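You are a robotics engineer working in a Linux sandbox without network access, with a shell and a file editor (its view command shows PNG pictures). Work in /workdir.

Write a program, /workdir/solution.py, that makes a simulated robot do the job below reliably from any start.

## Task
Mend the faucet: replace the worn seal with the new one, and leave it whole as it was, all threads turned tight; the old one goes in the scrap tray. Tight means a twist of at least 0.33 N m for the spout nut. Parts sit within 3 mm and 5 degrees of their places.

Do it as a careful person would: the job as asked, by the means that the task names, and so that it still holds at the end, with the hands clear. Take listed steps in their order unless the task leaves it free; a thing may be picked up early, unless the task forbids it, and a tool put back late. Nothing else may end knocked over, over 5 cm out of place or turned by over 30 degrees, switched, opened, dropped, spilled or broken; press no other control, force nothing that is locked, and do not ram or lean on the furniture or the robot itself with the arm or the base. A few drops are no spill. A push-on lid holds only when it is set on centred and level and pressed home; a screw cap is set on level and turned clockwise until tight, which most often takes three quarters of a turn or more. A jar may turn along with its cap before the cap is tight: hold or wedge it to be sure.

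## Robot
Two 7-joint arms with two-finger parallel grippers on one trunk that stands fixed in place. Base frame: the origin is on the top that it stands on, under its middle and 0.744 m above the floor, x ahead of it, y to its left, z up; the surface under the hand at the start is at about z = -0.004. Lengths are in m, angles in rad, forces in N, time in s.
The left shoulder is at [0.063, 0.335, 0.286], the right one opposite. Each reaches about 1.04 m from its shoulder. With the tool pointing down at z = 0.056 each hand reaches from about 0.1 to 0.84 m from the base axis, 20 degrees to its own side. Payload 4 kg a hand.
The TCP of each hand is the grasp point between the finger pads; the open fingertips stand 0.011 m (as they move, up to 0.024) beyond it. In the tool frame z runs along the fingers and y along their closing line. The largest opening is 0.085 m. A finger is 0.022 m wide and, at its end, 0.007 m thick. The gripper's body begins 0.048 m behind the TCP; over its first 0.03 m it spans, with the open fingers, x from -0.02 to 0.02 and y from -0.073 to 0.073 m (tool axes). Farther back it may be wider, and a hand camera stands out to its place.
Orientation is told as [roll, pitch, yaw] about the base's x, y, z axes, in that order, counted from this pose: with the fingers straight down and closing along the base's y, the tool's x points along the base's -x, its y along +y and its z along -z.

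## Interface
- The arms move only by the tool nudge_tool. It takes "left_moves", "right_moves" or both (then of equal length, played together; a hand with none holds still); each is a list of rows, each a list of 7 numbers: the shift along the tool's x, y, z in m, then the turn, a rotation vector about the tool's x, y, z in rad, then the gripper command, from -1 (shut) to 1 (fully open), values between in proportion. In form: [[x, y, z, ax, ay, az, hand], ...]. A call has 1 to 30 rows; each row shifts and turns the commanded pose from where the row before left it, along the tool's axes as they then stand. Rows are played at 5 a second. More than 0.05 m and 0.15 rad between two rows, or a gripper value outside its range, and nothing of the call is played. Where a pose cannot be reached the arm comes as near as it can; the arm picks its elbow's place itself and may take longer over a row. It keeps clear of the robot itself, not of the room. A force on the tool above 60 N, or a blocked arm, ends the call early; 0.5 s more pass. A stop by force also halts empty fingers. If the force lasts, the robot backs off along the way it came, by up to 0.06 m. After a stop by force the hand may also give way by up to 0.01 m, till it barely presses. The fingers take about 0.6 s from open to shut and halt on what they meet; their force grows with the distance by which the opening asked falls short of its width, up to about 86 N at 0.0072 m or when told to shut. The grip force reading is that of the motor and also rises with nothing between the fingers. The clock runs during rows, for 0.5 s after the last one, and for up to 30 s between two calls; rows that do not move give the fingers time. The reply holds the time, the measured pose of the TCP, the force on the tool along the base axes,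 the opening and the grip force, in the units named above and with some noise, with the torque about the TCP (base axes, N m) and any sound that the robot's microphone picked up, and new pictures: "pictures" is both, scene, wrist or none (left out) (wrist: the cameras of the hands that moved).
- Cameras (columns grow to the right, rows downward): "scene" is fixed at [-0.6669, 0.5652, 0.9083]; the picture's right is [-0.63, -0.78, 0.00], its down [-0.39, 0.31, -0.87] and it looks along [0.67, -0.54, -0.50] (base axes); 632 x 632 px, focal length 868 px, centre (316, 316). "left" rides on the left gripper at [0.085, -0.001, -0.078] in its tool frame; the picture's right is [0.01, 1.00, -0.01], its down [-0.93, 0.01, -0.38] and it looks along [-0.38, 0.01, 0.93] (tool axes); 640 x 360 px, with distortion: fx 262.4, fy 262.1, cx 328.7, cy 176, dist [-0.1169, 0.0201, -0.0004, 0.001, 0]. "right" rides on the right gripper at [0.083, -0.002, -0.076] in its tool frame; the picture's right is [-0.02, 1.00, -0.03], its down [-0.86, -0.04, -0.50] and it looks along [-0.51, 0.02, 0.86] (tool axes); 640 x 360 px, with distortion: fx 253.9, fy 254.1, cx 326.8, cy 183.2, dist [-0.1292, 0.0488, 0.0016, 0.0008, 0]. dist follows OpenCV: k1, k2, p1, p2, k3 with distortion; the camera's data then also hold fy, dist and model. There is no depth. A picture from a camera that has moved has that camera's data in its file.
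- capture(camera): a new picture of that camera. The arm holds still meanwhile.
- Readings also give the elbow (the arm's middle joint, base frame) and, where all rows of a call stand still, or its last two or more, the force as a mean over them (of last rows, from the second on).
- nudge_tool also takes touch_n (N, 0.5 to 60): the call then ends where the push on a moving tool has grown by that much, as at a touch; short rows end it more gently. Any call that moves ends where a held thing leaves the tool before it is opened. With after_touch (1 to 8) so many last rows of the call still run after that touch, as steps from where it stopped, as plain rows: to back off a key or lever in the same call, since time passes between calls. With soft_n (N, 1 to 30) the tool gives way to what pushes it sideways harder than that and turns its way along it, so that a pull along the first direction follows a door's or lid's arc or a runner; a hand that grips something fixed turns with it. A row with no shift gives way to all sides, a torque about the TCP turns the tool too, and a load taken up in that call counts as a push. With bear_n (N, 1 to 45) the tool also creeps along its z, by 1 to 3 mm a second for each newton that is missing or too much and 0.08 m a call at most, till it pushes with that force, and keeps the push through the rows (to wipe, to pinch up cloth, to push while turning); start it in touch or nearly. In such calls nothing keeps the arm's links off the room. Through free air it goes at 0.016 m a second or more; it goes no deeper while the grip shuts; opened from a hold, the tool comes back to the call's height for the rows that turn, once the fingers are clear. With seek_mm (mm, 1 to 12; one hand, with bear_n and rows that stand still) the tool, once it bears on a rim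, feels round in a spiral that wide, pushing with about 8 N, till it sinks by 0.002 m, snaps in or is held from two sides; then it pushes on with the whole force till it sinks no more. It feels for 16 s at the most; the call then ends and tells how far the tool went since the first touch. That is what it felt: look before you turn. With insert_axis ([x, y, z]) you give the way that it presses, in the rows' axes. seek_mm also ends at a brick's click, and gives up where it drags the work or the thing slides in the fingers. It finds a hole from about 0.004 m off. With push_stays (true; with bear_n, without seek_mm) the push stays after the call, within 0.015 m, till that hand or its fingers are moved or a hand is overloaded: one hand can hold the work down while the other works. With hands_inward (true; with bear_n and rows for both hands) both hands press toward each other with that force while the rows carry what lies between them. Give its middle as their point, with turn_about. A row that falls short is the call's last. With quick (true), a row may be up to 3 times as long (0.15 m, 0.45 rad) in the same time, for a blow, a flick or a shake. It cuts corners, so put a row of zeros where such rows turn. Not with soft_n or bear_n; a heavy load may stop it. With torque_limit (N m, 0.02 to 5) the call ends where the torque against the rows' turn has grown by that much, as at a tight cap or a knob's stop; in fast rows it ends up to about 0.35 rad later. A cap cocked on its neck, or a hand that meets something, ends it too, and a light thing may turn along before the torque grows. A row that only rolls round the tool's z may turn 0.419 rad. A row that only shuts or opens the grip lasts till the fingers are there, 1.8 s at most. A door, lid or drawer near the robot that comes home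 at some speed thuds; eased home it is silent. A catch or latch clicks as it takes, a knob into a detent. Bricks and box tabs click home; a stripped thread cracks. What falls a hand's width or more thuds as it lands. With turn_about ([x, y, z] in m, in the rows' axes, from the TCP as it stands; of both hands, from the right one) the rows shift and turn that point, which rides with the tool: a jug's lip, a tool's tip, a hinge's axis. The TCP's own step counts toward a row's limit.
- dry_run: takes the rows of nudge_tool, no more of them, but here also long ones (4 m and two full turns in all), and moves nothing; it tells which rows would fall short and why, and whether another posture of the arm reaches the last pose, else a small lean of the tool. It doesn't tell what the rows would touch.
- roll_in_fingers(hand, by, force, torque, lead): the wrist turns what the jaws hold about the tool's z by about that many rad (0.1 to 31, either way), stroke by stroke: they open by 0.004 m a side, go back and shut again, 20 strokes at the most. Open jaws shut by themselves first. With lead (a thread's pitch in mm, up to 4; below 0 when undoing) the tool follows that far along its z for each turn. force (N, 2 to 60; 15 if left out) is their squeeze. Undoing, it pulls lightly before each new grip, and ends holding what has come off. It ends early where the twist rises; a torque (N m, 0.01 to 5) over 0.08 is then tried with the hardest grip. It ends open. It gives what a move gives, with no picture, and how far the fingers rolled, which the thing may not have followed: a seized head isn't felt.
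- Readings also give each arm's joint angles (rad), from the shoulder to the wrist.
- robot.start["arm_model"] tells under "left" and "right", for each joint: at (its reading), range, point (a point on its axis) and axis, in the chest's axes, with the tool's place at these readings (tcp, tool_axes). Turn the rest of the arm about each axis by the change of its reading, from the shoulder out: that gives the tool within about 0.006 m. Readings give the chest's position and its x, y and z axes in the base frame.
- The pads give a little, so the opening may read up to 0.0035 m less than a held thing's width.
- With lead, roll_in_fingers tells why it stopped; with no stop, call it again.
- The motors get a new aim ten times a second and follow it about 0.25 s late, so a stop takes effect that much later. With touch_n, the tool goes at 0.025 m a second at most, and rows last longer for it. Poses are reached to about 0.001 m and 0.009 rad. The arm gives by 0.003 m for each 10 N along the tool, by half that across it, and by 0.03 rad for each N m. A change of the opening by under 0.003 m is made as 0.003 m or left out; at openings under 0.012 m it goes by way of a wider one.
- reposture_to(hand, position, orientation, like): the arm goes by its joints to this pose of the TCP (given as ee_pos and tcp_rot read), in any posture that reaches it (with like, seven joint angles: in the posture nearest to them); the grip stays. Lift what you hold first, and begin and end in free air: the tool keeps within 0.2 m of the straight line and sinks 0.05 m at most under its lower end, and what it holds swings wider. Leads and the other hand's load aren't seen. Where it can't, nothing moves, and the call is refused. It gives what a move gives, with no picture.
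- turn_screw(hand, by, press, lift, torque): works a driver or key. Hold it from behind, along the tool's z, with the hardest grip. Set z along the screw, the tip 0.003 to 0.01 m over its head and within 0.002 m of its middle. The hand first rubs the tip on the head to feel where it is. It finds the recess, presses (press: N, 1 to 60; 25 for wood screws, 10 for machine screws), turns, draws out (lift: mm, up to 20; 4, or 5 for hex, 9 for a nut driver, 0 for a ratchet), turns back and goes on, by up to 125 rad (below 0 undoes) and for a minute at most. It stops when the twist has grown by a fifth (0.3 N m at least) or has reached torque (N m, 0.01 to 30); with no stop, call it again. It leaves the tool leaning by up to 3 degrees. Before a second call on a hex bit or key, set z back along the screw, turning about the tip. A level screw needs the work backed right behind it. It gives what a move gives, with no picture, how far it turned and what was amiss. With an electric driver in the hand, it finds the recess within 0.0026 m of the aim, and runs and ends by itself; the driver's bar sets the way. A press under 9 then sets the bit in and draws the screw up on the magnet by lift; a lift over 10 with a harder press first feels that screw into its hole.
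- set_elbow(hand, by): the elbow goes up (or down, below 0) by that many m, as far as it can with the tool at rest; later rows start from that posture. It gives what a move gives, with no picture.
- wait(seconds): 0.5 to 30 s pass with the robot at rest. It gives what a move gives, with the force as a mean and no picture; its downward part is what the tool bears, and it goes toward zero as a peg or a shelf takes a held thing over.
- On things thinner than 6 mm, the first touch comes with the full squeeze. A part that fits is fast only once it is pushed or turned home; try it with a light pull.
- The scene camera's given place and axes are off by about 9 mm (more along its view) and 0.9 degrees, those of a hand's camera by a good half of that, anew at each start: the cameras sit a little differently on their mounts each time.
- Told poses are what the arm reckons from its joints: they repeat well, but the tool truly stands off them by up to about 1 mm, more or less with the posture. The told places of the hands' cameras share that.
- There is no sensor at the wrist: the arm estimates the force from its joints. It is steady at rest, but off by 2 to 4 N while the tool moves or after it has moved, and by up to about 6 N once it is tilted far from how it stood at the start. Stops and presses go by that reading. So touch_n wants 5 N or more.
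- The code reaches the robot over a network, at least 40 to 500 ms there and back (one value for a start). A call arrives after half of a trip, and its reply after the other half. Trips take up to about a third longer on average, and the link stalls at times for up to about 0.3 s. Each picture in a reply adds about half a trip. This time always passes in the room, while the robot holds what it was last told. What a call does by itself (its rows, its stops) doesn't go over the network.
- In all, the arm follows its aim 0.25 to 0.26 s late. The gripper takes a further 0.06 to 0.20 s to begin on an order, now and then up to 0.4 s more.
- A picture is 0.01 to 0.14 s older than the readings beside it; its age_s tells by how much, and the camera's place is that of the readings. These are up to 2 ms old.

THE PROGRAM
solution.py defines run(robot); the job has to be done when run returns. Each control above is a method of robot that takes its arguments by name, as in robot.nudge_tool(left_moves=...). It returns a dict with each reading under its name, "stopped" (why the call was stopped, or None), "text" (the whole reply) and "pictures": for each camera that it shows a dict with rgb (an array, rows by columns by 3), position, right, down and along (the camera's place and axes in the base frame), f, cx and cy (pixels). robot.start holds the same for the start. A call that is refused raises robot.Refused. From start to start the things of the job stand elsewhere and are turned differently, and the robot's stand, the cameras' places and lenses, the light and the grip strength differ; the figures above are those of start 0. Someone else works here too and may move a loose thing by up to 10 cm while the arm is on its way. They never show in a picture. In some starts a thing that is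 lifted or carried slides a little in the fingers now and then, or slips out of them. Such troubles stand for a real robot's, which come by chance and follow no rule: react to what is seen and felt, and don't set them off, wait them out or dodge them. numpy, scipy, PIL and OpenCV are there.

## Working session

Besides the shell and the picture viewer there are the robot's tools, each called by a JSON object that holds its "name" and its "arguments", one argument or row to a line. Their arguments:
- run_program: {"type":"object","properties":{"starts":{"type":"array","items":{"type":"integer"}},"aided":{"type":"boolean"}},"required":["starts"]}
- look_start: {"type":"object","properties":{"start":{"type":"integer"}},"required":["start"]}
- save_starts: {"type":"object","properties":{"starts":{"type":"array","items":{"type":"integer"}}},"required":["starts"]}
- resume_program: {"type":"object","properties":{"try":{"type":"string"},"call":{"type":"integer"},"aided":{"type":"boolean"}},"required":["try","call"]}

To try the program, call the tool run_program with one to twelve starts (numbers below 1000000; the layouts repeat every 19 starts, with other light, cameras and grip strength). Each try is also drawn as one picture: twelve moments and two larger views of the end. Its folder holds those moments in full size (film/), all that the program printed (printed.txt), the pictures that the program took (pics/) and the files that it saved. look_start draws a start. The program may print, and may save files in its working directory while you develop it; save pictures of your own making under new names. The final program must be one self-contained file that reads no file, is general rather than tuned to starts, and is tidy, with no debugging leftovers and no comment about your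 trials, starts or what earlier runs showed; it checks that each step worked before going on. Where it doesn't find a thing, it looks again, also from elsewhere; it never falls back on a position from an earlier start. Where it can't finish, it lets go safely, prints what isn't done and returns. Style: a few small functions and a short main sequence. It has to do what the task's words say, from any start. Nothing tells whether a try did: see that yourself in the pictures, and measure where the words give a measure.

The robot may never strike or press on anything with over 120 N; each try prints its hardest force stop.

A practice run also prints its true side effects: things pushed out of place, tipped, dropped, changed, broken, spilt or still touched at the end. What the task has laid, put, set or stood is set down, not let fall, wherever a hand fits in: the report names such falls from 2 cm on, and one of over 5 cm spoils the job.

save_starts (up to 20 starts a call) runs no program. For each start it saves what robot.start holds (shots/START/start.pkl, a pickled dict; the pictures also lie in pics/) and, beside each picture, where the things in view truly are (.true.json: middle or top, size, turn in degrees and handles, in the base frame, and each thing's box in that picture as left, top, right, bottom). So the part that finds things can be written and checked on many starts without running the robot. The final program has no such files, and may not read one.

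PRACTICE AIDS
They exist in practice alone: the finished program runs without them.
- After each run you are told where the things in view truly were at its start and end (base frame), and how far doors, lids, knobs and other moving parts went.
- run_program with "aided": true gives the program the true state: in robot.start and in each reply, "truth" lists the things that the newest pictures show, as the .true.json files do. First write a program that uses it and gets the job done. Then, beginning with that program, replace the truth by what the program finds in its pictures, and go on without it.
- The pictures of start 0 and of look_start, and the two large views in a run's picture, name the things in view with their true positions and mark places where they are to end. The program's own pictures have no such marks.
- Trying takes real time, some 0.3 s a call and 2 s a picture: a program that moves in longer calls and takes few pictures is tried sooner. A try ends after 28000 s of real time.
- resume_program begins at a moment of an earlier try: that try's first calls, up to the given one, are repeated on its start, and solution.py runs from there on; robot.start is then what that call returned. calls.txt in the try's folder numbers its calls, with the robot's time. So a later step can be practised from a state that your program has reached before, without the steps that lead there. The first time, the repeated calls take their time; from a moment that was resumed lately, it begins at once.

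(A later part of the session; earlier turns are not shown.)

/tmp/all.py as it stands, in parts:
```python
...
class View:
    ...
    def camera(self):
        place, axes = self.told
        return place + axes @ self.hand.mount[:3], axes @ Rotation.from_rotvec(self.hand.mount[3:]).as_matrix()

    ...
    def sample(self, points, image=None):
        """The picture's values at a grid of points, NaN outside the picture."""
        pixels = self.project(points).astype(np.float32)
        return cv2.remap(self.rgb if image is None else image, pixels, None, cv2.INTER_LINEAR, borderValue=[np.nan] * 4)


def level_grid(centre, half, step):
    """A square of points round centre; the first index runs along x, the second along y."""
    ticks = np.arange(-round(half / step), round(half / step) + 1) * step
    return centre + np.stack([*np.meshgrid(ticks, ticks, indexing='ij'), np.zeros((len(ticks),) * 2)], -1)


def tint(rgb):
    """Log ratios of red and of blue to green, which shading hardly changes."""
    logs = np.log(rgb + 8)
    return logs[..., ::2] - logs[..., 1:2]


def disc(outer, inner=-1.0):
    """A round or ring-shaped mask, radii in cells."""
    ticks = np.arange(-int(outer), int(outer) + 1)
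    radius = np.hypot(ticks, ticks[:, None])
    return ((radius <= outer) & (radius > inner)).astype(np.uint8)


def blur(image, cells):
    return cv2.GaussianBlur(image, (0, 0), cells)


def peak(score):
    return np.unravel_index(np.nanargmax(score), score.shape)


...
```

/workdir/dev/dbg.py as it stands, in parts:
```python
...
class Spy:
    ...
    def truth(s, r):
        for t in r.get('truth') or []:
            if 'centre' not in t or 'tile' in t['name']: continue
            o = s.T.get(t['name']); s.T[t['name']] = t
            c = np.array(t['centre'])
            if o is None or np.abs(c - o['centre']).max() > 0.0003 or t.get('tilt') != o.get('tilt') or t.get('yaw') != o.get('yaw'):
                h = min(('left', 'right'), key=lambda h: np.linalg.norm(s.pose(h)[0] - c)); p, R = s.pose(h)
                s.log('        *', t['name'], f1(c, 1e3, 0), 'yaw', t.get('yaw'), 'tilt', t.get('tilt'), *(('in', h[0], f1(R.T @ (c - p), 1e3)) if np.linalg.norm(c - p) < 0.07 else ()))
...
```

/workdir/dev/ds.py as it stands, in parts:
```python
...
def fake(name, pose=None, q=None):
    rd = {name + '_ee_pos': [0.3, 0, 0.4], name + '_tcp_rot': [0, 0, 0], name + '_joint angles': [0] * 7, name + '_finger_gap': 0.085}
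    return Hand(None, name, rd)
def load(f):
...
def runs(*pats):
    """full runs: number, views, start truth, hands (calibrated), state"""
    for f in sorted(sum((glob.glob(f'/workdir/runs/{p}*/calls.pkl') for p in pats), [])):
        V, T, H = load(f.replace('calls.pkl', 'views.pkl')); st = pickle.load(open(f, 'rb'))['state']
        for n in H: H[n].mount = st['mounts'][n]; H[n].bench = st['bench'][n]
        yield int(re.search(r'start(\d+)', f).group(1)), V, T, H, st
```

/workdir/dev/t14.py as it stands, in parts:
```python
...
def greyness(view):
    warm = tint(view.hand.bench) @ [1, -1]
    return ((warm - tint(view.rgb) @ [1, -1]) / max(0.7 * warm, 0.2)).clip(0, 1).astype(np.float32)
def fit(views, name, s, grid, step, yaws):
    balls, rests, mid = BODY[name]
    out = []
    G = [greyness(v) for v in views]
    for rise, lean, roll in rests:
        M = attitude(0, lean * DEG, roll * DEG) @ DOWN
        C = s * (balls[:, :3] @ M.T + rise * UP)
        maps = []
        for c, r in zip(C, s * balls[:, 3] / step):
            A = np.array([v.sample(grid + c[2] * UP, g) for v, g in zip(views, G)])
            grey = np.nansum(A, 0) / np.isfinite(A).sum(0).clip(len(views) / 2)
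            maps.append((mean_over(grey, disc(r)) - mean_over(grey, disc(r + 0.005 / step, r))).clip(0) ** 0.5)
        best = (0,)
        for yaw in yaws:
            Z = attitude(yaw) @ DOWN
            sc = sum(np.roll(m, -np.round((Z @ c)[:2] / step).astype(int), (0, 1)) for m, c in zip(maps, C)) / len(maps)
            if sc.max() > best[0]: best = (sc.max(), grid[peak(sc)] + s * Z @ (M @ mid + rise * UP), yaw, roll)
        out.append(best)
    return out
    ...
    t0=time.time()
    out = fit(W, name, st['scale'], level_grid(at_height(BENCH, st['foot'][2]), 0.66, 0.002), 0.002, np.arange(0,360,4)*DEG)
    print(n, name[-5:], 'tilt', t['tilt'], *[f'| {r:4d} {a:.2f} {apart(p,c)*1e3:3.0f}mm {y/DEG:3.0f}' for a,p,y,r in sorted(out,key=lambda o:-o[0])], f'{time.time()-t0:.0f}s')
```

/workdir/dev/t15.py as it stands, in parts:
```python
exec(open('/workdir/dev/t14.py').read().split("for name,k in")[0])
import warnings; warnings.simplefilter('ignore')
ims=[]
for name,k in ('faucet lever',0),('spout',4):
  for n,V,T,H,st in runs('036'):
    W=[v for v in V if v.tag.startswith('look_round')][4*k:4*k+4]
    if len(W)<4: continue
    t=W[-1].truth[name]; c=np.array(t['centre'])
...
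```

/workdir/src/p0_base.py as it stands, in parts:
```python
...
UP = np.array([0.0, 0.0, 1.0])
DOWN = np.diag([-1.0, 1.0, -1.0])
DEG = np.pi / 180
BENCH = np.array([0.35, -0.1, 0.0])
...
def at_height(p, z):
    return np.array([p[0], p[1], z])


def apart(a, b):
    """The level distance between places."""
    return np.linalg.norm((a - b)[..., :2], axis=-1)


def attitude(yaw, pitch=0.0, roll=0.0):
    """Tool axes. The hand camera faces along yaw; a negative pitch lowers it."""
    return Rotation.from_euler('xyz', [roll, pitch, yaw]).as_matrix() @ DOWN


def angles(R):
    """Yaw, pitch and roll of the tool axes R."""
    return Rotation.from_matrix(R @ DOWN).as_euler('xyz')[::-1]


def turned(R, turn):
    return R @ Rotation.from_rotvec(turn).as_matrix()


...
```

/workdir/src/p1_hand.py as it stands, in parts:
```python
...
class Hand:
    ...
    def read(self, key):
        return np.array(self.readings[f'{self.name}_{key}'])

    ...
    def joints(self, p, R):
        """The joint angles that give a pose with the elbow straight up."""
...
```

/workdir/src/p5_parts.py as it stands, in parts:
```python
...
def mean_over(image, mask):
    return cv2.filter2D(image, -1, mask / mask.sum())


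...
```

View /workdir/v/a.png

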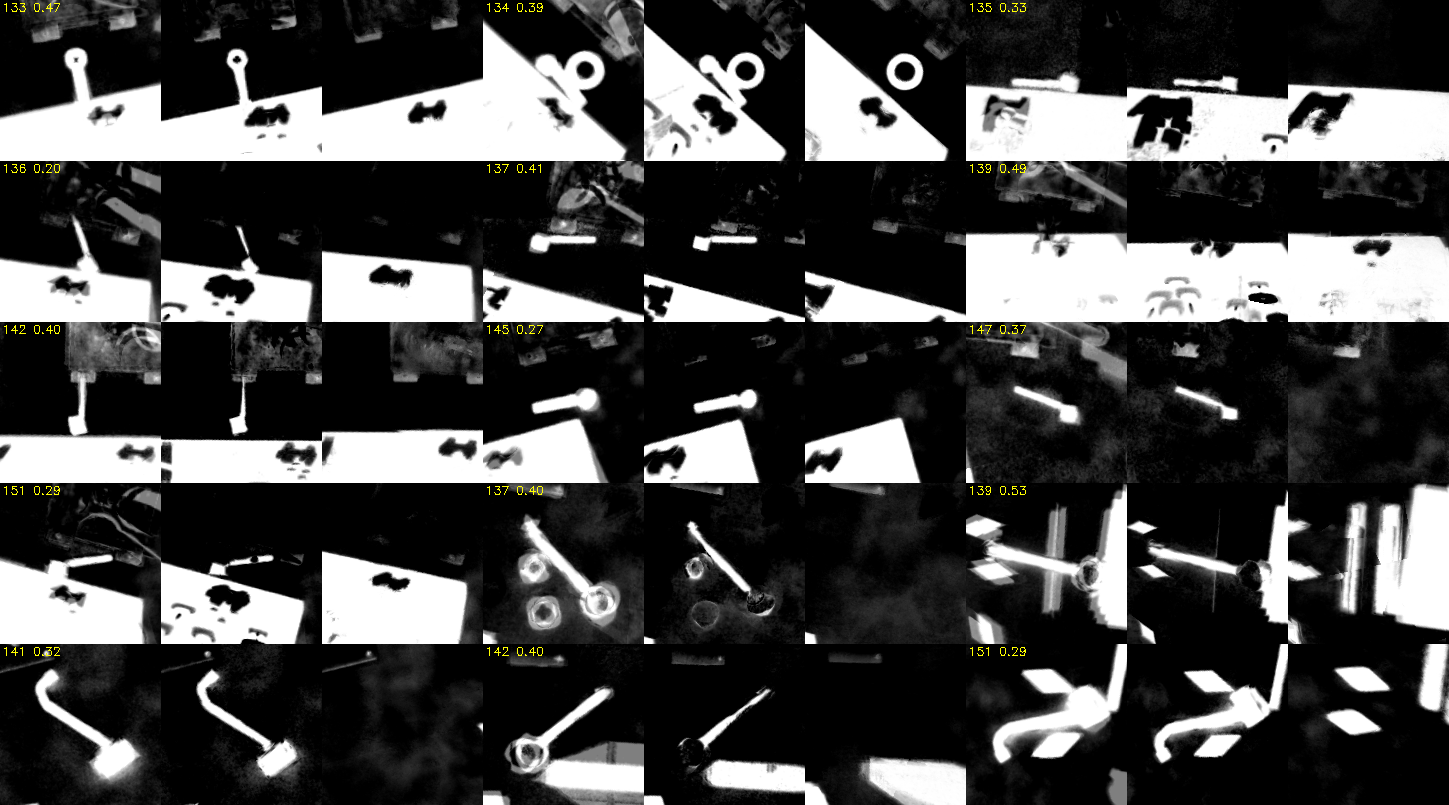

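```bash
cd /workdir && python3 - <<'EOF'
s=open('dev/t14.py').read()
s=s.replace("def fit(views, name, s, grid, step, yaws):","def fit(views, name, s, grid, step, yaws, before=0):")
s=s.replace("""            grey = np.nansum(A, 0) / np.isfinite(A).sum(0).clip(len(views) / 2)
            maps.append((mean_over(grey, disc(r)) - mean_over(grey, disc(r + 0.005 / step, r))).clip(0) ** 0.5)
""","""            grey = (agg(A) - before).clip(0)
            maps.append((mean_over(grey, disc(r)) - mean_over(grey, disc(r + 0.008 / step, r + 0.002/step))).clip(0) ** 0.5)
""")
s=s.replace("def fit(","""import warnings; warnings.simplefilter('ignore')
def agg(A):
    if MODE=='min': return np.nan_to_num(np.nanmin(A,0)) * (np.isfinite(A).sum(0)>1)
    return np.nan_to_num(np.sort(A,0)[:2].mean(0))
MODE=sys.argv[1] if sys.argv[1:] else 'two'
def fit(""",1)
s=s.replace("    out = fit(W, name, st['scale'], level_grid(at_height(BENCH, st['foot'][2]), 0.66, 0.002), 0.002, np.arange(0,360,4)*DEG)",
"""    grid=level_grid(at_height(BENCH, st['foot'][2]), 0.66, 0.002)
    before=cv2.dilate(np.nan_to_num(np.sort([v.sample(grid+0.005*UP,greyness(v)) for v in V[:24]],0)[:2].mean(0),nan=1),disc(2))
    out = fit(W, name, st['scale'], grid, 0.002, np.arange(0,360,4)*DEG, before)""")
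open('dev/t14.py','w').write(s)
EOF
(python3 dev/t14.py min > /tmp/a.txt &  python3 dev/t14.py two > /tmp/b.txt; wait); cat /tmp/a.txt /tmp/b.txt
```

```text
133 lever tilt 5 |  180 0.71 854mm   0 |   90 0.66 893mm 284 |    0 0.64 896mm 268 |  -90 0.64 590mm 256 4s
134 lever tilt 169 |  180 0.75   4mm  40 |   90 0.74   2mm  56 |    0 0.74   3mm  40 |  -90 0.73   6mm  20 3s
135 lever tilt 90 |  -90 0.69   2mm 252 |   90 0.68   8mm 284 |    0 0.67   3mm 272 |  180 0.62   4mm 272 3s
136 lever tilt 90 |   90 0.70 715mm  32 |  180 0.69 698mm  16 |    0 0.68 718mm  12 |  -90 0.67 931mm  80 3s
137 lever tilt 90 |  -90 0.77   3mm  76 |    0 0.76   4mm  92 |  180 0.73   3mm  92 |   90 0.71   5mm 108 3s
139 lever tilt 142 |    0 0.62 695mm 280 |   90 0.62 693mm 296 |  -90 0.59 700mm 268 |  180 0.59 702mm 296 3s
142 lever tilt 88 |    0 0.70 545mm 188 |  -90 0.67 550mm 168 |   90 0.66 535mm 200 |  180 0.66 555mm 184 3s
145 lever tilt 169 |    0 0.68   2mm 284 |  180 0.68   2mm 280 |   90 0.67   4mm 296 |  -90 0.67 705mm  20 3s
147 lever tilt 90 |  180 0.77 762mm  92 |   90 0.70   2mm 264 |    0 0.67 654mm 184 |  -90 0.66   4mm 232 3s
151 lever tilt 90 |  -90 0.61  50mm  64 |  180 0.60  49mm  76 |   90 0.60  45mm  92 |    0 0.60  35mm 256 3s
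137 spout tilt 173 |  180 0.62   7mm 220 |    0 0.56 306mm 172 |  -90 0.52 382mm 308 |   90 0.51 633mm 276 3s
139 spout tilt 12 |  -90 0.61 409mm 164 |    0 0.59 468mm 268 |  180 0.56 480mm 192 |   90 0.53 510mm 100 3s
141 spout tilt 90 |  -90 0.72   4mm 216 |  180 0.56   4mm 236 |    0 0.54 513mm 300 |   90 0.53  10mm 256 3s
142 spout tilt 10 |  180 0.56 609mm  80 |   90 0.56 552mm 272 |    0 0.55 424mm 172 |  -90 0.54 468mm 164 3s
151 spout tilt 90 |   90 0.58 448mm 144 |    0 0.58 574mm  36 |  -90 0.57 453mm 284 |  180 0.56 575mm  36 3s
133 lever tilt 5 |   90 0.55 807mm 136 |  -90 0.55  36mm 180 |    0 0.55   3mm  12 |  180 0.53  35mm 196 4s
134 lever tilt 169 |  180 0.73   4mm  40 |   90 0.72   2mm  56 |    0 0.72   3mm  40 |  -90 0.71   6mm  20 4s
135 lever tilt 90 |  -90 0.72   2mm 252 |   90 0.70   8mm 284 |    0 0.70   3mm 272 |  180 0.66   4mm 272 4s
136 lever tilt 90 |    0 0.63  51mm 264 |   90 0.62  55mm 276 |  -90 0.62 931mm  80 |  180 0.59  50mm 268 4s
137 lever tilt 90 |  -90 0.77   3mm  76 |    0 0.75   4mm  92 |  180 0.73   3mm  92 |   90 0.71   5mm 108 4s
139 lever tilt 142 |   90 0.58 693mm 296 |  -90 0.58 635mm 340 |    0 0.58 695mm 280 |  180 0.54 634mm 220 4s
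142 lever tilt 88 |    0 0.59 705mm 244 |   90 0.57 703mm 268 |  -90 0.54 717mm  72 |  180 0.52 712mm 252 4s
145 lever tilt 169 |    0 0.66   2mm 284 |   90 0.66   4mm 296 |  180 0.65   2mm 280 |  -90 0.65   1mm 264 4s
147 lever tilt 90 |   90 0.70   2mm 264 |  180 0.67   2mm 248 |  -90 0.66   4mm 232 |    0 0.66   4mm 248 4s
151 lever tilt 90 |   90 0.66  37mm 292 |    0 0.63  37mm 280 |  180 0.62  37mm 276 |  -90 0.61  38mm 260 4s
137 spout tilt 173 |  180 0.67   7mm 220 |    0 0.55   5mm  44 |  -90 0.52 305mm 148 |   90 0.51  40mm  20 4s
139 spout tilt 12 |  -90 0.61 408mm 164 |    0 0.54  11mm 256 |  180 0.52  11mm 256 |   90 0.48 411mm 196 4s
141 spout tilt 90 |  -90 0.72   4mm 216 |    0 0.59   8mm 232 |  180 0.56   4mm 236 |   90 0.53  10mm 256 4s
142 spout tilt 10 |    0 0.57   3mm 128 |  180 0.52  12mm 128 |  -90 0.48 1083mm 288 |   90 0.47 557mm 284 4s
151 spout tilt 90 |   90 0.55 450mm 288 |    0 0.53 428mm 260 |  180 0.52 473mm  80 |  -90 0.52  16mm 296 4s
```

```bash
cd /workdir && cat > dev/t14.py <<'EOF'
exec(open('/workdir/dev/ds.py').read())
import time
BODY = {'faucet lever': (np.array([(0, 12, 11, 11, 12), (0, 12, -11, 11, 12), (26, 23, 0, 7, 3.8), (50, 29, 0, 7, 3.8), (77, 35.5, 0, 7, 3.8)]) / 1000,
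                         [(0.0072, 27, 0), (0.016, 6, 90), (0.016, 6, -90), (0.026, -11, 180)], (0.034, 0, 0.0205)),
        'spout': (np.array([(0, 28, 18, 18, 28), (0, 28, -18, 18, 28), (45, 34, 0, 9, 10), (82, 49, 0, 9, 10), (120, 64, 0, 9, 10), (162, 37, 10, 0, 0)]) / 1000,
                  [(0.0048, 11, 0), (0.025, 5, 90), (0.025, 5, -90), (0.058, -7, 180)], (0.0735, 0, 0.0395))}
def greyness(view):
    warm = tint(view.hand.bench) @ [1, -1]
    return ((warm - tint(view.rgb) @ [1, -1]) / max(K * warm, 0.2)).clip(0, 1).astype(np.float32)
K = float(sys.argv[1]); D0 = float(sys.argv[2]); D1 = float(sys.argv[3])
def fit(views, name, s, grid, step, yaws):
    spans, rests, mid = BODY[name]
    out = []
    G = [greyness(v) for v in views]
    for rise, lean, roll in rests:
        M = attitude(0, lean * DEG, roll * DEG) @ DOWN
        C = s * (spans[:, :2] @ M.T[::2] + rise * UP); h = s * spans[:, 2:] @ M.T * [1, 1, 0]
        o = at_height(C[3], 0); C = C - o
        d = h * (D1 + D0 / np.linalg.norm(h, axis=1, keepdims=True))
        probes = np.array([C + h - d, C - h + d, C + h + d, C - h - d])
        probes = np.array([probes @ (attitude(yaw) @ DOWN).T for yaw in yaws], np.float32)
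        ridge = sum(cv2.morphologyEx(np.nan_to_num(v.sample(grid + C[3], g)), cv2.MORPH_TOPHAT, disc(0.014 / step)) for v, g in zip(views, G))
        ridge = blur(ridge, 0.002 / step) * (1 - apart(grid, grid.mean((0, 1))))
        spots = grid.reshape(-1, 3)[np.argsort(ridge, None)[-1000:]]
        score = 0
        for v, g in zip(views, G):
            a = np.nan_to_num(v.sample(spots[:, None] + probes.reshape(-1, 3), g)).reshape(len(spots), len(yaws), 2, 2, -1)
            score = score + (a[:, :, 0] - a[:, :, 1]).clip(0).min(2) / len(views)
        score = np.sqrt(score).mean(-1) ** 2
        i, j = peak(score)
        Z = attitude(yaws[j]) @ DOWN
        far = score[apart(spots, spots[i]) > 0.05]
        out.append((score.max(), spots[i] + Z @ (s * (M @ mid + rise * UP) - o), yaws[j], roll, far.max() if far.size else 0))
    return out
if __name__ == '__main__':
 for name,k in ('faucet lever',0),('spout',4):
  for n,V,T,H,st in runs('036'):
    W=[v for v in V if v.tag.startswith('look_round')][4*k:4*k+4]
    if len(W)<4: continue
    t=W[-1].truth[name]; c=np.array(t['centre'])
    if not -0.02<c[2]<0.07: continue
    t0=time.time()
    grid=level_grid(at_height(np.mean([v.camera()[0] for v in W],0) if k else st['foot'], st['foot'][2]), 0.35, 0.002)
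    out = fit(W, name, st['scale'], grid, 0.002, np.arange(0,360,3)*DEG)
    print(n, name[-5:], 'tilt', t['tilt'], *[f'| {r:4d} {a:.2f} {apart(p,c)*1e3:3.0f}mm {y/DEG:3.0f}' for a,p,y,r,_ in sorted(out,key=lambda o:-o[0])], 'other %.2f'%max(o[4] for o in out), f'{time.time()-t0:.0f}s')
EOF
(python3 dev/t14.py 1.0 0.002 0.15 > /tmp/a.txt &  python3 dev/t14.py 0.7 0.003 0.15 > /tmp/b.txt; wait); cat /tmp/a.txt /tmp/b.txt
```

```text
133 lever tilt 5 |  180 0.23   2mm   9 |    0 0.21   5mm  12 |  -90 0.15   6mm 348 |   90 0.12   4mm  27 other 0.22 4s
134 lever tilt 169 |  180 0.21 220mm  48 |    0 0.20 188mm 234 |  -90 0.16 226mm  36 |   90 0.15  11mm  36 other 0.19 3s
135 lever tilt 90 |  -90 0.27   2mm 255 |  180 0.24   3mm 270 |    0 0.21   8mm 273 |   90 0.16   8mm 285 other 0.17 3s
136 lever tilt 90 |   90 0.38   9mm 213 |  180 0.25  11mm 198 |  -90 0.23   6mm 186 |    0 0.22  20mm 195 other 0.20 3s
137 lever tilt 90 |  -90 0.59   4mm  78 |  180 0.45   1mm  93 |    0 0.38   4mm  93 |   90 0.31   8mm 105 other 0.28 3s
139 lever tilt 142 |    0 0.18 104mm 246 |  180 0.17 104mm 243 |  -90 0.16 240mm  81 |   90 0.09  95mm 249 other 0.14 3s
142 lever tilt 88 |   90 0.31   6mm 195 |  -90 0.23   2mm 162 |    0 0.22   5mm 180 |  180 0.22 175mm  93 other 0.22 3s
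145 lever tilt 169 |  180 0.53   2mm 282 |    0 0.41   2mm 282 |   90 0.16   4mm 303 |  -90 0.15 179mm 282 other 0.26 3s
147 lever tilt 90 |   90 0.39   3mm 264 |  180 0.36   2mm 246 |    0 0.31   4mm 246 |  -90 0.24   4mm 231 other 0.19 3s
151 lever tilt 90 |  -90 0.41   2mm  84 |  180 0.29   1mm  99 |   90 0.24   5mm 114 |    0 0.22   5mm  99 other 0.25 3s
137 spout tilt 173 |  180 0.31   9mm 222 |    0 0.24  15mm 228 |   90 0.21  12mm 240 |  -90 0.20  12mm 204 other 0.14 3s
139 spout tilt 12 |    0 0.17   5mm 255 |  -90 0.16  56mm  45 |   90 0.15   5mm 102 |  180 0.14   1mm 255 other 0.13 3s
141 spout tilt 90 |  -90 0.57   3mm 216 |    0 0.37   3mm 231 |  180 0.25   9mm 237 |   90 0.17   9mm 261 other 0.15 3s
142 spout tilt 10 |    0 0.32   2mm 132 |  180 0.24   8mm 132 |   90 0.15  28mm 330 |  -90 0.15   7mm 108 other 0.10 3s
151 spout tilt 90 |  -90 0.30 159mm 147 |   90 0.24 174mm 192 |  180 0.20 135mm 165 |    0 0.12 190mm 351 other 0.26 3s
133 lever tilt 5 |  180 0.25 227mm 105 |    0 0.25 193mm 288 |  -90 0.14 222mm  87 |   90 0.12   6mm  36 other 0.24 3s
134 lever tilt 169 |  180 0.26 220mm  48 |    0 0.26 188mm 234 |  -90 0.17 110mm 174 |   90 0.15  11mm  36 other 0.22 3s
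135 lever tilt 90 |  -90 0.35   2mm 255 |  180 0.34   3mm 270 |    0 0.27   8mm 270 |   90 0.20   7mm 285 other 0.23 3s
136 lever tilt 90 |   90 0.49   9mm 213 |  180 0.36  10mm 198 |    0 0.30  20mm 195 |  -90 0.30   6mm 186 other 0.27 3s
137 lever tilt 90 |  -90 0.70   4mm  75 |  180 0.63   3mm  93 |    0 0.58   4mm  93 |   90 0.34   7mm 105 other 0.42 3s
139 lever tilt 142 |    0 0.24 110mm 243 |  180 0.23 103mm 243 |  -90 0.17 143mm 156 |   90 0.14 119mm 234 other 0.18 3s
142 lever tilt 88 |   90 0.39   4mm 183 |    0 0.29   2mm 180 |  180 0.29   6mm 159 |  -90 0.28   6mm 150 other 0.29 3s
145 lever tilt 169 |  180 0.64   2mm 282 |    0 0.54   3mm 282 |  -90 0.21 179mm 282 |   90 0.17   4mm 303 other 0.30 3s
147 lever tilt 90 |  180 0.56   1mm 246 |    0 0.49   2mm 246 |   90 0.41   3mm 264 |  -90 0.31   4mm 231 other 0.24 3s
151 lever tilt 90 |  -90 0.45   3mm  84 |  180 0.45   3mm  99 |    0 0.37   6mm  99 |   90 0.35   5mm 117 other 0.30 3s
137 spout tilt 173 |  180 0.35   9mm 222 |  -90 0.28   8mm 207 |    0 0.27  17mm 231 |   90 0.25  10mm 240 other 0.19 3s
139 spout tilt 12 |    0 0.22   3mm  90 |   90 0.21   3mm 102 |  -90 0.21   8mm 234 |  180 0.18  25mm  63 other 0.19 4s
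141 spout tilt 90 |  -90 0.71   3mm 216 |    0 0.41   2mm 228 |  180 0.34  11mm 234 |   90 0.24  10mm 258 other 0.21 4s
142 spout tilt 10 |    0 0.52   2mm 132 |  180 0.30   8mm 132 |  -90 0.25   9mm 111 |   90 0.24   6mm 150 other 0.14 4s
151 spout tilt 90 |  -90 0.34 159mm 147 |   90 0.26 194mm 195 |  180 0.23 134mm 165 |    0 0.15 166mm 357 other 0.33 4s
```

```bash
cd /workdir
grep -E "^(18[4-9]|19[5-9]) " runs/034_start122/log.txt | grep -E "q=" | cut -c1-190;  tail -22 runs/036_start134/log.txt | grep -E "q=" | cut -c1-330
python3 - <<'EOF'
exec(open('/workdir/dev/ds.py').read())
for run,n in ('034_start122',196),('036_start134',155):
    C=pickle.load(open(f'/workdir/runs/{run}/calls.pkl','rb'))['calls']
    i=[k for k,c in enumerate(C) if c['n']==n][0]; c=C[i]; h=fake(c['hand']); p,R=C[i-1]['belief']
    print(run, C[i-1]['reply'][c['hand']+'_joint angles'])
    for k,row in enumerate(c['kw'][c['hand']+'_moves']):
        p,R=p+R@row[:3],turned(R,row[3:6])
        if k%3==0: print(k,p,angles(R)/DEG,h.joints(p,R))
EOF
```

```text
186 t=480.3 scrap/descend/travel:worn r p=[362.6 -91.6 370.6] a=[-60 0 -0] e=[0.1 1.0 0.6] er=[-1 5 5] F=[1 -0 0] Tz=-0.25 g=41.6/43.1 ff=6.4 q=[-0.1 0.4 -1.2 1.4 0.3 1.6 1.1]  
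187 t=484.2 scrap/descend/travel:worn r p=[469.5 -114.6 116.5] a=[-12 -25 -0] e=[-0.0 0.3 0.4] er=[-1 8 -1] F=[2 1 0] Tz=-0.36 g=41.6/43.1 ff=6.4 q=[0.1 0.7 -0.9 2.0 1.3 0.9 1.1]  
196 t=500.7 pick_up/hover/descend/travel:seal r p=[432.8 -206.9 368.8] a=[72 -0 0] e=[-40.5 158.0 -1.2] er=[3 1 -1542] F=[2 -0 1] Tz=-0.09 g=85.1/85.0 ff=0.1 q=[-0.4 1.0 -2.1 1.4 1.0 2.1 3.1
198 t=508.7 give_up/travel r p=[398.9 -364.1 424.1] a=[-156 0 0] e=[-0.0 0.3 0.8] er=[0 0 -0] F=[2 1 0] Tz=-0.40 g=85.1/85.0 ff=0.1 q=[-1.0 0.2 -1.1 1.4 0.2 1.7 0.4]  
199 t=513.0 give_up/travel r p=[359.1 -480.1 451.1] a=[90 10 -0] e=[-0.9 -0.1 1.1] er=[3 -2 -2] F=[0 0 1] Tz=-0.35 g=85.1/85.0 ff=0.1 q=[-1.0 0.0 -0.7 1.4 0.2 1.7 -1.3]  
155 t=389.3 look_round/travel:nut r p=[288.5 114.3 369.6] a=[5 0 0] e=[47.4 -21.7 -0.4] er=[0 0 1241] F=[0 2 -2] Tz=-0.09 g=45.8/20.0 ff=81.1 q=[0.6 0.7 -1.2 1.0 0.7 1.8 1.7]  {'right hand out of reach, approached as far as the arm can': 'row 3 (row 3: the arm would meet the other arm; short by 0.03 m and 0.052 rad)'}
034_start122 [0.124, 0.75, -0.841, 2.07, 1.442, 0.89, 0.997]
0 [ 0.457 -0.115  0.12 ] [-11.7   -21.832  -0.022] [0.699 0.462 0.    2.052 0.684 0.481 1.65 ]
3 [ 0.41  -0.105  0.227] [-11.698 -12.476  -0.017] [0.699 0.249 0.    1.869 0.219 0.9   2.113]
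6 [ 0.361 -0.094  0.334] [-11.7    -3.119  -0.006] [0.699 0.15  0.    1.604 0.044 1.353 2.23 ]
9 [ 0.355 -0.1    0.37 ] [-3.524 -0.002 -0.   ] [0.661 0.144 0.    1.495 0.    1.502 2.419]
12 [ 0.384 -0.132  0.37 ] [21.005 -0.002 -0.001] [0.549 0.159 0.    1.478 0.    1.505 2.959]
15 [ 0.41  -0.166  0.37 ] [45.533 -0.001 -0.002] [ 0.438  0.174  0.     1.46   0.     1.508 -2.785]
18 [ 0.432 -0.204  0.37 ] [70.061 -0.    -0.003] [ 0.326  0.189  0.     1.442  0.     1.511 -2.245]
21 [ 0.449 -0.245  0.37 ] [94.59   0.001 -0.002] [ 0.214  0.203  0.     1.423  0.     1.515 -1.705]
24 [ 0.462 -0.289  0.37 ] [119.118   0.002  -0.002] [ 0.102  0.218  0.     1.404  0.     1.519 -1.165]
27 [ 0.471 -0.334  0.37 ] [143.646   0.002  -0.001] [-0.01   0.233  0.     1.385  0.     1.524 -0.625]
036_start134 [0.576, 0.702, -1.232, 1.037, 0.672, 1.777, 1.672]
0 [0.12 0.11 0.37] [-80.   0.   0.] [ 1.435  0.315  0.     1.273 -0.     1.554  0.31 ]
3 [0.178 0.127 0.37 ] [-73.125   0.      0.   ] [ 1.318  0.386  0.     1.169 -0.     1.586  0.548]
6 [0.241 0.136 0.37 ] [-66.243   0.      0.   ] [1.2   0.46  0.    1.054 0.    1.627 0.785]
```

```bash
cd /workdir && wc -l src/p*.py && cat src/p0_base.py src/p1_hand.py
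```

```text
  100 src/p0_base.py
  136 src/p1_hand.py
   46 src/p2_view.py
   96 src/p3_find.py
   73 src/p4_room.py
   62 src/p5_parts.py
  661 src/p6_job.py
 1174 total
"""Mend the faucet: strip it, swap the worn seal for the new one and build it up again."""
from collections import namedtuple
from contextlib import suppress
from functools import partial

import cv2
import numpy as np
from scipy import ndimage, optimize, signal
from scipy.spatial.distance import cdist
from scipy.spatial.transform import Rotation

UP = np.array([0.0, 0.0, 1.0])
DOWN = np.diag([-1.0, 1.0, -1.0])
DEG = np.pi / 180
BENCH = np.array([0.35, -0.1, 0.0])
DOT_Z, TIPPED_DOT_Z = 0.1985, 0.0281
RED = 0.5
CELL = 0.01
HIGH = 0.37
OVER_STEM = 0.2
LEAD = 0.0015 / (2 * np.pi)
YAWS = np.arange(0, 360, 10) * DEG
UPPER_ARM, FOREARM, WRIST = 0.42, 0.314, 0.31
JOINTS_FROM = np.array([-2.6, -0.15, -3, 0.35, -2.8, 0.15, -2.85])
JOINTS_TO = np.array([2.6, 2.1, 3, 2.45, 2.8, 2.0, 2.85])
HAND_BALLS = np.array([[0, 0.055, -0.05, 0.022], [0, -0.055, -0.05, 0.022], [0, 0.035, -0.08, 0.035], [0, -0.035, -0.08, 0.035],
                       [0, 0.045, -0.01, 0.015], [0, -0.045, -0.01, 0.015], [-0.04, 0, -0.08, 0.025], [0.08, 0, -0.085, 0.03],
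                       [0.056, 0.025, -0.165, 0.027], [0.056, -0.025, -0.165, 0.027], *([0, 0, -z, 0.05] for z in (0.14, 0.2, 0.26, 0.31))])

# seat: the height of the part's underside on the faucet; force: the grip that it needs, 0 for rubber;
# hold: the middle of its underside in the tool's axes; rims: the radii of the edges of its top; blues: the range of its blue tint;
# pitch: the hand's pitch with the part level; lean: how the part tips when it lies on the bench.
Part = namedtuple('Part', 'name seat height width force hold rims blues pitch lean', defaults=(0.0, 0.0))
LEVER = Part('faucet lever', 0.175, 0.0235, 0.0317, 90, (0, 0, 0.0265), (0.004, 0.0122), None, lean=27 * DEG)
DOME = Part('trim dome', 0.154, 0.018, 0.0495, 90, (0, 0, 0.024), (0.0133, 0.0168), (-0.3, 0.3))
NUT = Part('spout nut', 0.139, 0.014, 0.048, 42, (0, 0, 0.0247), (0.0182, 0.0241), (-3, -0.3))
RING = Part('slip ring', 0.13, 0.009, 0.0524, 40, (0, 0, 0.0235), (0.0187, 0.0264), (-0.3, 0.2))
SPOUT = Part('spout', 0.074, 0.056, 0.019, 200, (0.068, 0, 0.051), (0.0187, 0.025), None)
WORN_SEAL = Part('worn seal', 0.064, 0.01, 0.054, 0, (0.0098, 0, 0.0222), (0.0187, 0.0268), (-0.6, 0.2), -39 * DEG)
NEW_SEAL = WORN_SEAL._replace(name='new seal', blues=(0.12, 3))
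SLAB = (0.07, 0.08, 0.055)

# Straight stretches, counted out and up from the lever's red dot: their two ends and their radius.
TUBE = (0.045, -0.0895), (0.12, -0.0585), 0.0092
HANDLE = (0.028, 0.0015), (0.078, 0.014), 0.007
TIPPED_HANDLE = (0.0256, -0.0114), (0.0759, -0.0229), 0.007


class Trouble(Exception):
    """A step that could not be done."""


class Astray(Trouble):
    """A part is not where it should be."""


# ---------------------------------------------------------------- geometry

def heading(angle):
    return np.array([np.cos(angle), np.sin(angle), 0.0])


def bearing(v):
    return np.arctan2(v[..., 1], v[..., 0])


def wrap(angle):
    return (angle + np.pi) % (2 * np.pi) - np.pi


def at_height(p, z):
    return np.array([p[0], p[1], z])


def apart(a, b):
    """The level distance between places."""
    return np.linalg.norm((a - b)[..., :2], axis=-1)


def attitude(yaw, pitch=0.0, roll=0.0):
    """Tool axes. The hand camera faces along yaw; a negative pitch lowers it."""
    return Rotation.from_euler('xyz', [roll, pitch, yaw]).as_matrix() @ DOWN


def angles(R):
    """Yaw, pitch and roll of the tool axes R."""
    return Rotation.from_matrix(R @ DOWN).as_euler('xyz')[::-1]


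def turned(R, turn):
    return R @ Rotation.from_rotvec(turn).as_matrix()


def turn_between(R, S):
    return Rotation.from_matrix(R.T @ S).as_rotvec()


def fingertip(gap):
    """How far the fingertips stand beyond the TCP at this opening."""
    return 0.011 + 0.05715 * (np.sqrt(1 - (gap / 0.1143 - 0.094) ** 2) - 0.759)


# ---------------------------------------------------------------- arms

class Hand:
    """One arm: its readings, its commanded pose (p, R) and its moves."""

    def __init__(self, robot, name, readings):
        self.robot, self.name, self.readings = robot, name, readings
        self.side = 1 if name == 'left' else -1
        self.shoulder = np.array([0.06, 0.33 * self.side, 0.286])
        self.aside = np.array([0.36, 0.48 * self.side, 0.45]), attitude(-self.side * 90 * DEG, 10 * DEG)
        self.opening = 0.085
        self.mount = np.zeros(6)
        self.strength = self.bench = self.load = None
        self.heard = ''
        self.p, self.R = self.measured()

    def read(self, key):
        return np.array(self.readings[f'{self.name}_{key}'])

    def measured(self):
        return self.read('ee_pos'), attitude(*self.read('tcp_rot')[::-1])

    def note(self, reply):
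        self.readings.update(reply)
        self.heard = reply.get('heard') or self.heard

    def look(self):
        return View(self, self.robot.capture(camera=self.name)['pictures'][self.name])

    def joints(self, p, R):
        """The joint angles that give a pose with the elbow straight up."""
        mirror = np.diag([1, -self.side, 1])
        wrist = (p - WRIST * R[:, 2] - self.shoulder) @ mirror
        bend = np.arccos(np.clip(((wrist ** 2).sum(-1) - UPPER_ARM ** 2 - FOREARM ** 2) / (2 * UPPER_ARM * FOREARM), -1, 1))
        lean = np.arctan2(apart(wrist, 0), wrist[..., 2]) - np.arctan2(np.sin(bend), UPPER_ARM / FOREARM + np.cos(bend))
        rest = mirror @ R.T @ mirror @ Rotation.from_euler('yz', np.transpose([lean + bend, bearing(wrist)])).as_matrix()
        return np.transpose([bearing(wrist), lean, 0 * lean, bend, -bearing(rest[..., 2, :]), np.arccos(rest[..., 2, 2]), bearing(rest[..., 2])])

    def ease(self, p, R):
        """How far a pose keeps the joints from their ends and the wrist from the other arm, in rad; below 0 it is out of reach."""
        q = self.joints(p, R)
        from_other_arm = apart(p - WRIST * R[:, 2], self.shoulder * [1, -1, 1])
        return np.minimum(np.minimum(q - JOINTS_FROM, JOINTS_TO - q).min(-1), 5 * (from_other_arm - 0.16))

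    def route(self, p, R, height):
        """Poses up to a height, round the arm's base and down to a pose; the hand winds the way that its last joint can go."""
        def coordinates(p, R):
            wrist = p - WRIST * R[:, 2] - self.shoulder
            return np.array([np.hypot(*wrist[:2]), bearing(wrist), p[2], *angles(R)])

        def pose(u):
            R = attitude(*u[3:])
            return at_height(self.shoulder + u[0] * heading(u[1]) + WRIST * R[:, 2], u[2]), R

        a, b = coordinates(self.p, self.R), coordinates(p, R)
        b[3] = a[3] + wrap(b[3] - a[3])
        twists = np.unwrap([self.read('joint angles')[6]] + [self.joints(*pose(u))[6] for u in np.linspace(a, b, 9)])
        b[3] += self.side * (twists[-1] - wrap(twists[-1]))
        corners = [a, *(np.array([min(u[0], 0.59), u[1], max(u[2], height), u[3], 0, 0]) for u in (a, b) if height), b]
        poses = []
        for a, b in zip(corners, corners[1:]):
            length = 8 * np.linalg.norm(np.diff([pose(u)[0] for u in np.linspace(a, b, 9)], axis=0), axis=1).max()
            count = 1 + int(max(length / 0.04, np.abs(b[3:] - a[3:]).sum() / 0.145))
            poses += [pose(u) for u in np.linspace(a, b, count + 1)[1:]] + [pose(b)]
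        return poses

    def straight(self, p, step):
        count = 1 + int(np.linalg.norm(p - self.p) / step)
        return [(q, self.R) for q in np.linspace(self.p, p, count + 1)[1:]]

    def play(self, poses, **options):
        """Goes through closely spaced poses; gives the reason if the robot stopped early."""
        for first in range(0, len(poses), 30):
            rows = []
            for p, R in poses[first:first + 30]:
                row = np.round([*(self.R.T @ (p - self.p)), *turn_between(self.R, R), self.opening / 0.0425 - 1], 4)
                self.p, self.R = self.p + self.R @ row[:3], turned(self.R, row[3:6])
                rows.append(row.tolist())
            self.note(self.robot.nudge_tool(**{self.name + '_moves': rows}, **options))
            stop = self.readings['stopped'] or next((key for key in self.readings if 'out of reach' in key), None)
            if stop:
                p, R = self.measured()
                self.p, self.R = (at_height(self.p, p[2]), self.R) if "row's line" in stop else (p, R)
                return stop
        return None

    def fly(self, poses, **options):
        """A move through free air, after which the measured pose corrects the commanded one."""
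        if stop := self.play(poses, **options):
            raise (Astray if 'left the tool' in stop else Trouble)(stop)
        p, R = self.measured()
        self.p, self.R = self.p + 0.3 * (p - self.p), turned(self.R, 0.1 * turn_between(self.R, R))

    def travel(self, p, R, height=HIGH, warily=False):
        if height and self.read('joint angles')[5] < 0.12:  # the wrist is folded the other way, or about to be
            self.line(at_height(self.p, height), 0.03)
            self.unwind()
        poses = self.route(p, R, height)
        free = max(k for k, (q, _) in enumerate(poses, 1) if q[2] > 0.3 or not warily)
        self.fly(poses[:free])
        if poses[free:]:
            self.fly(poses[free:], touch_n=12)

    def line(self, p, step=0.015, **options):
        self.fly(self.straight(p, step), **options)

    def sink(self, z, force=7, step=0.003, slack=0.025):
        """Goes down towards a height until the push has grown by that force; gives how far over it the hand came to rest."""
        for _ in range(3):
            stop = self.play(self.straight(at_height(self.p, z), step), touch_n=force)
            short = self.measured()[0][2] - z
            if short < slack:
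                break
        if not stop and short > 0.0015:
            self.play([(self.p + short * UP, self.R)])
        return short

    def helix(self, angle, p):
        """Poses that turn clockwise about the fingers on the way to a place."""
        shares = np.linspace(0, 1, 2 + int(abs(angle) / 0.4))[1:]
        return [(self.p + share * (p - self.p), turned(self.R, share * angle * UP)) for share in shares]

    def jaws(self, opening):
        self.opening = float(np.clip(opening, 0, 0.085))
        if self.play([(self.p, self.R)] * 3):
            self.play([(self.p, self.R)] * 3)
        return self.read('finger_gap')

    def unwind(self):
        """Takes the arm aside by its joints, into the posture that all routes start from."""
        p, R = self.aside
        self.note(self.robot.reposture_to(hand=self.name, position=p.tolist(), orientation=angles(R)[::-1].tolist(), like=self.joints(p, R).tolist()))
        self.p, self.R = self.measured()
```

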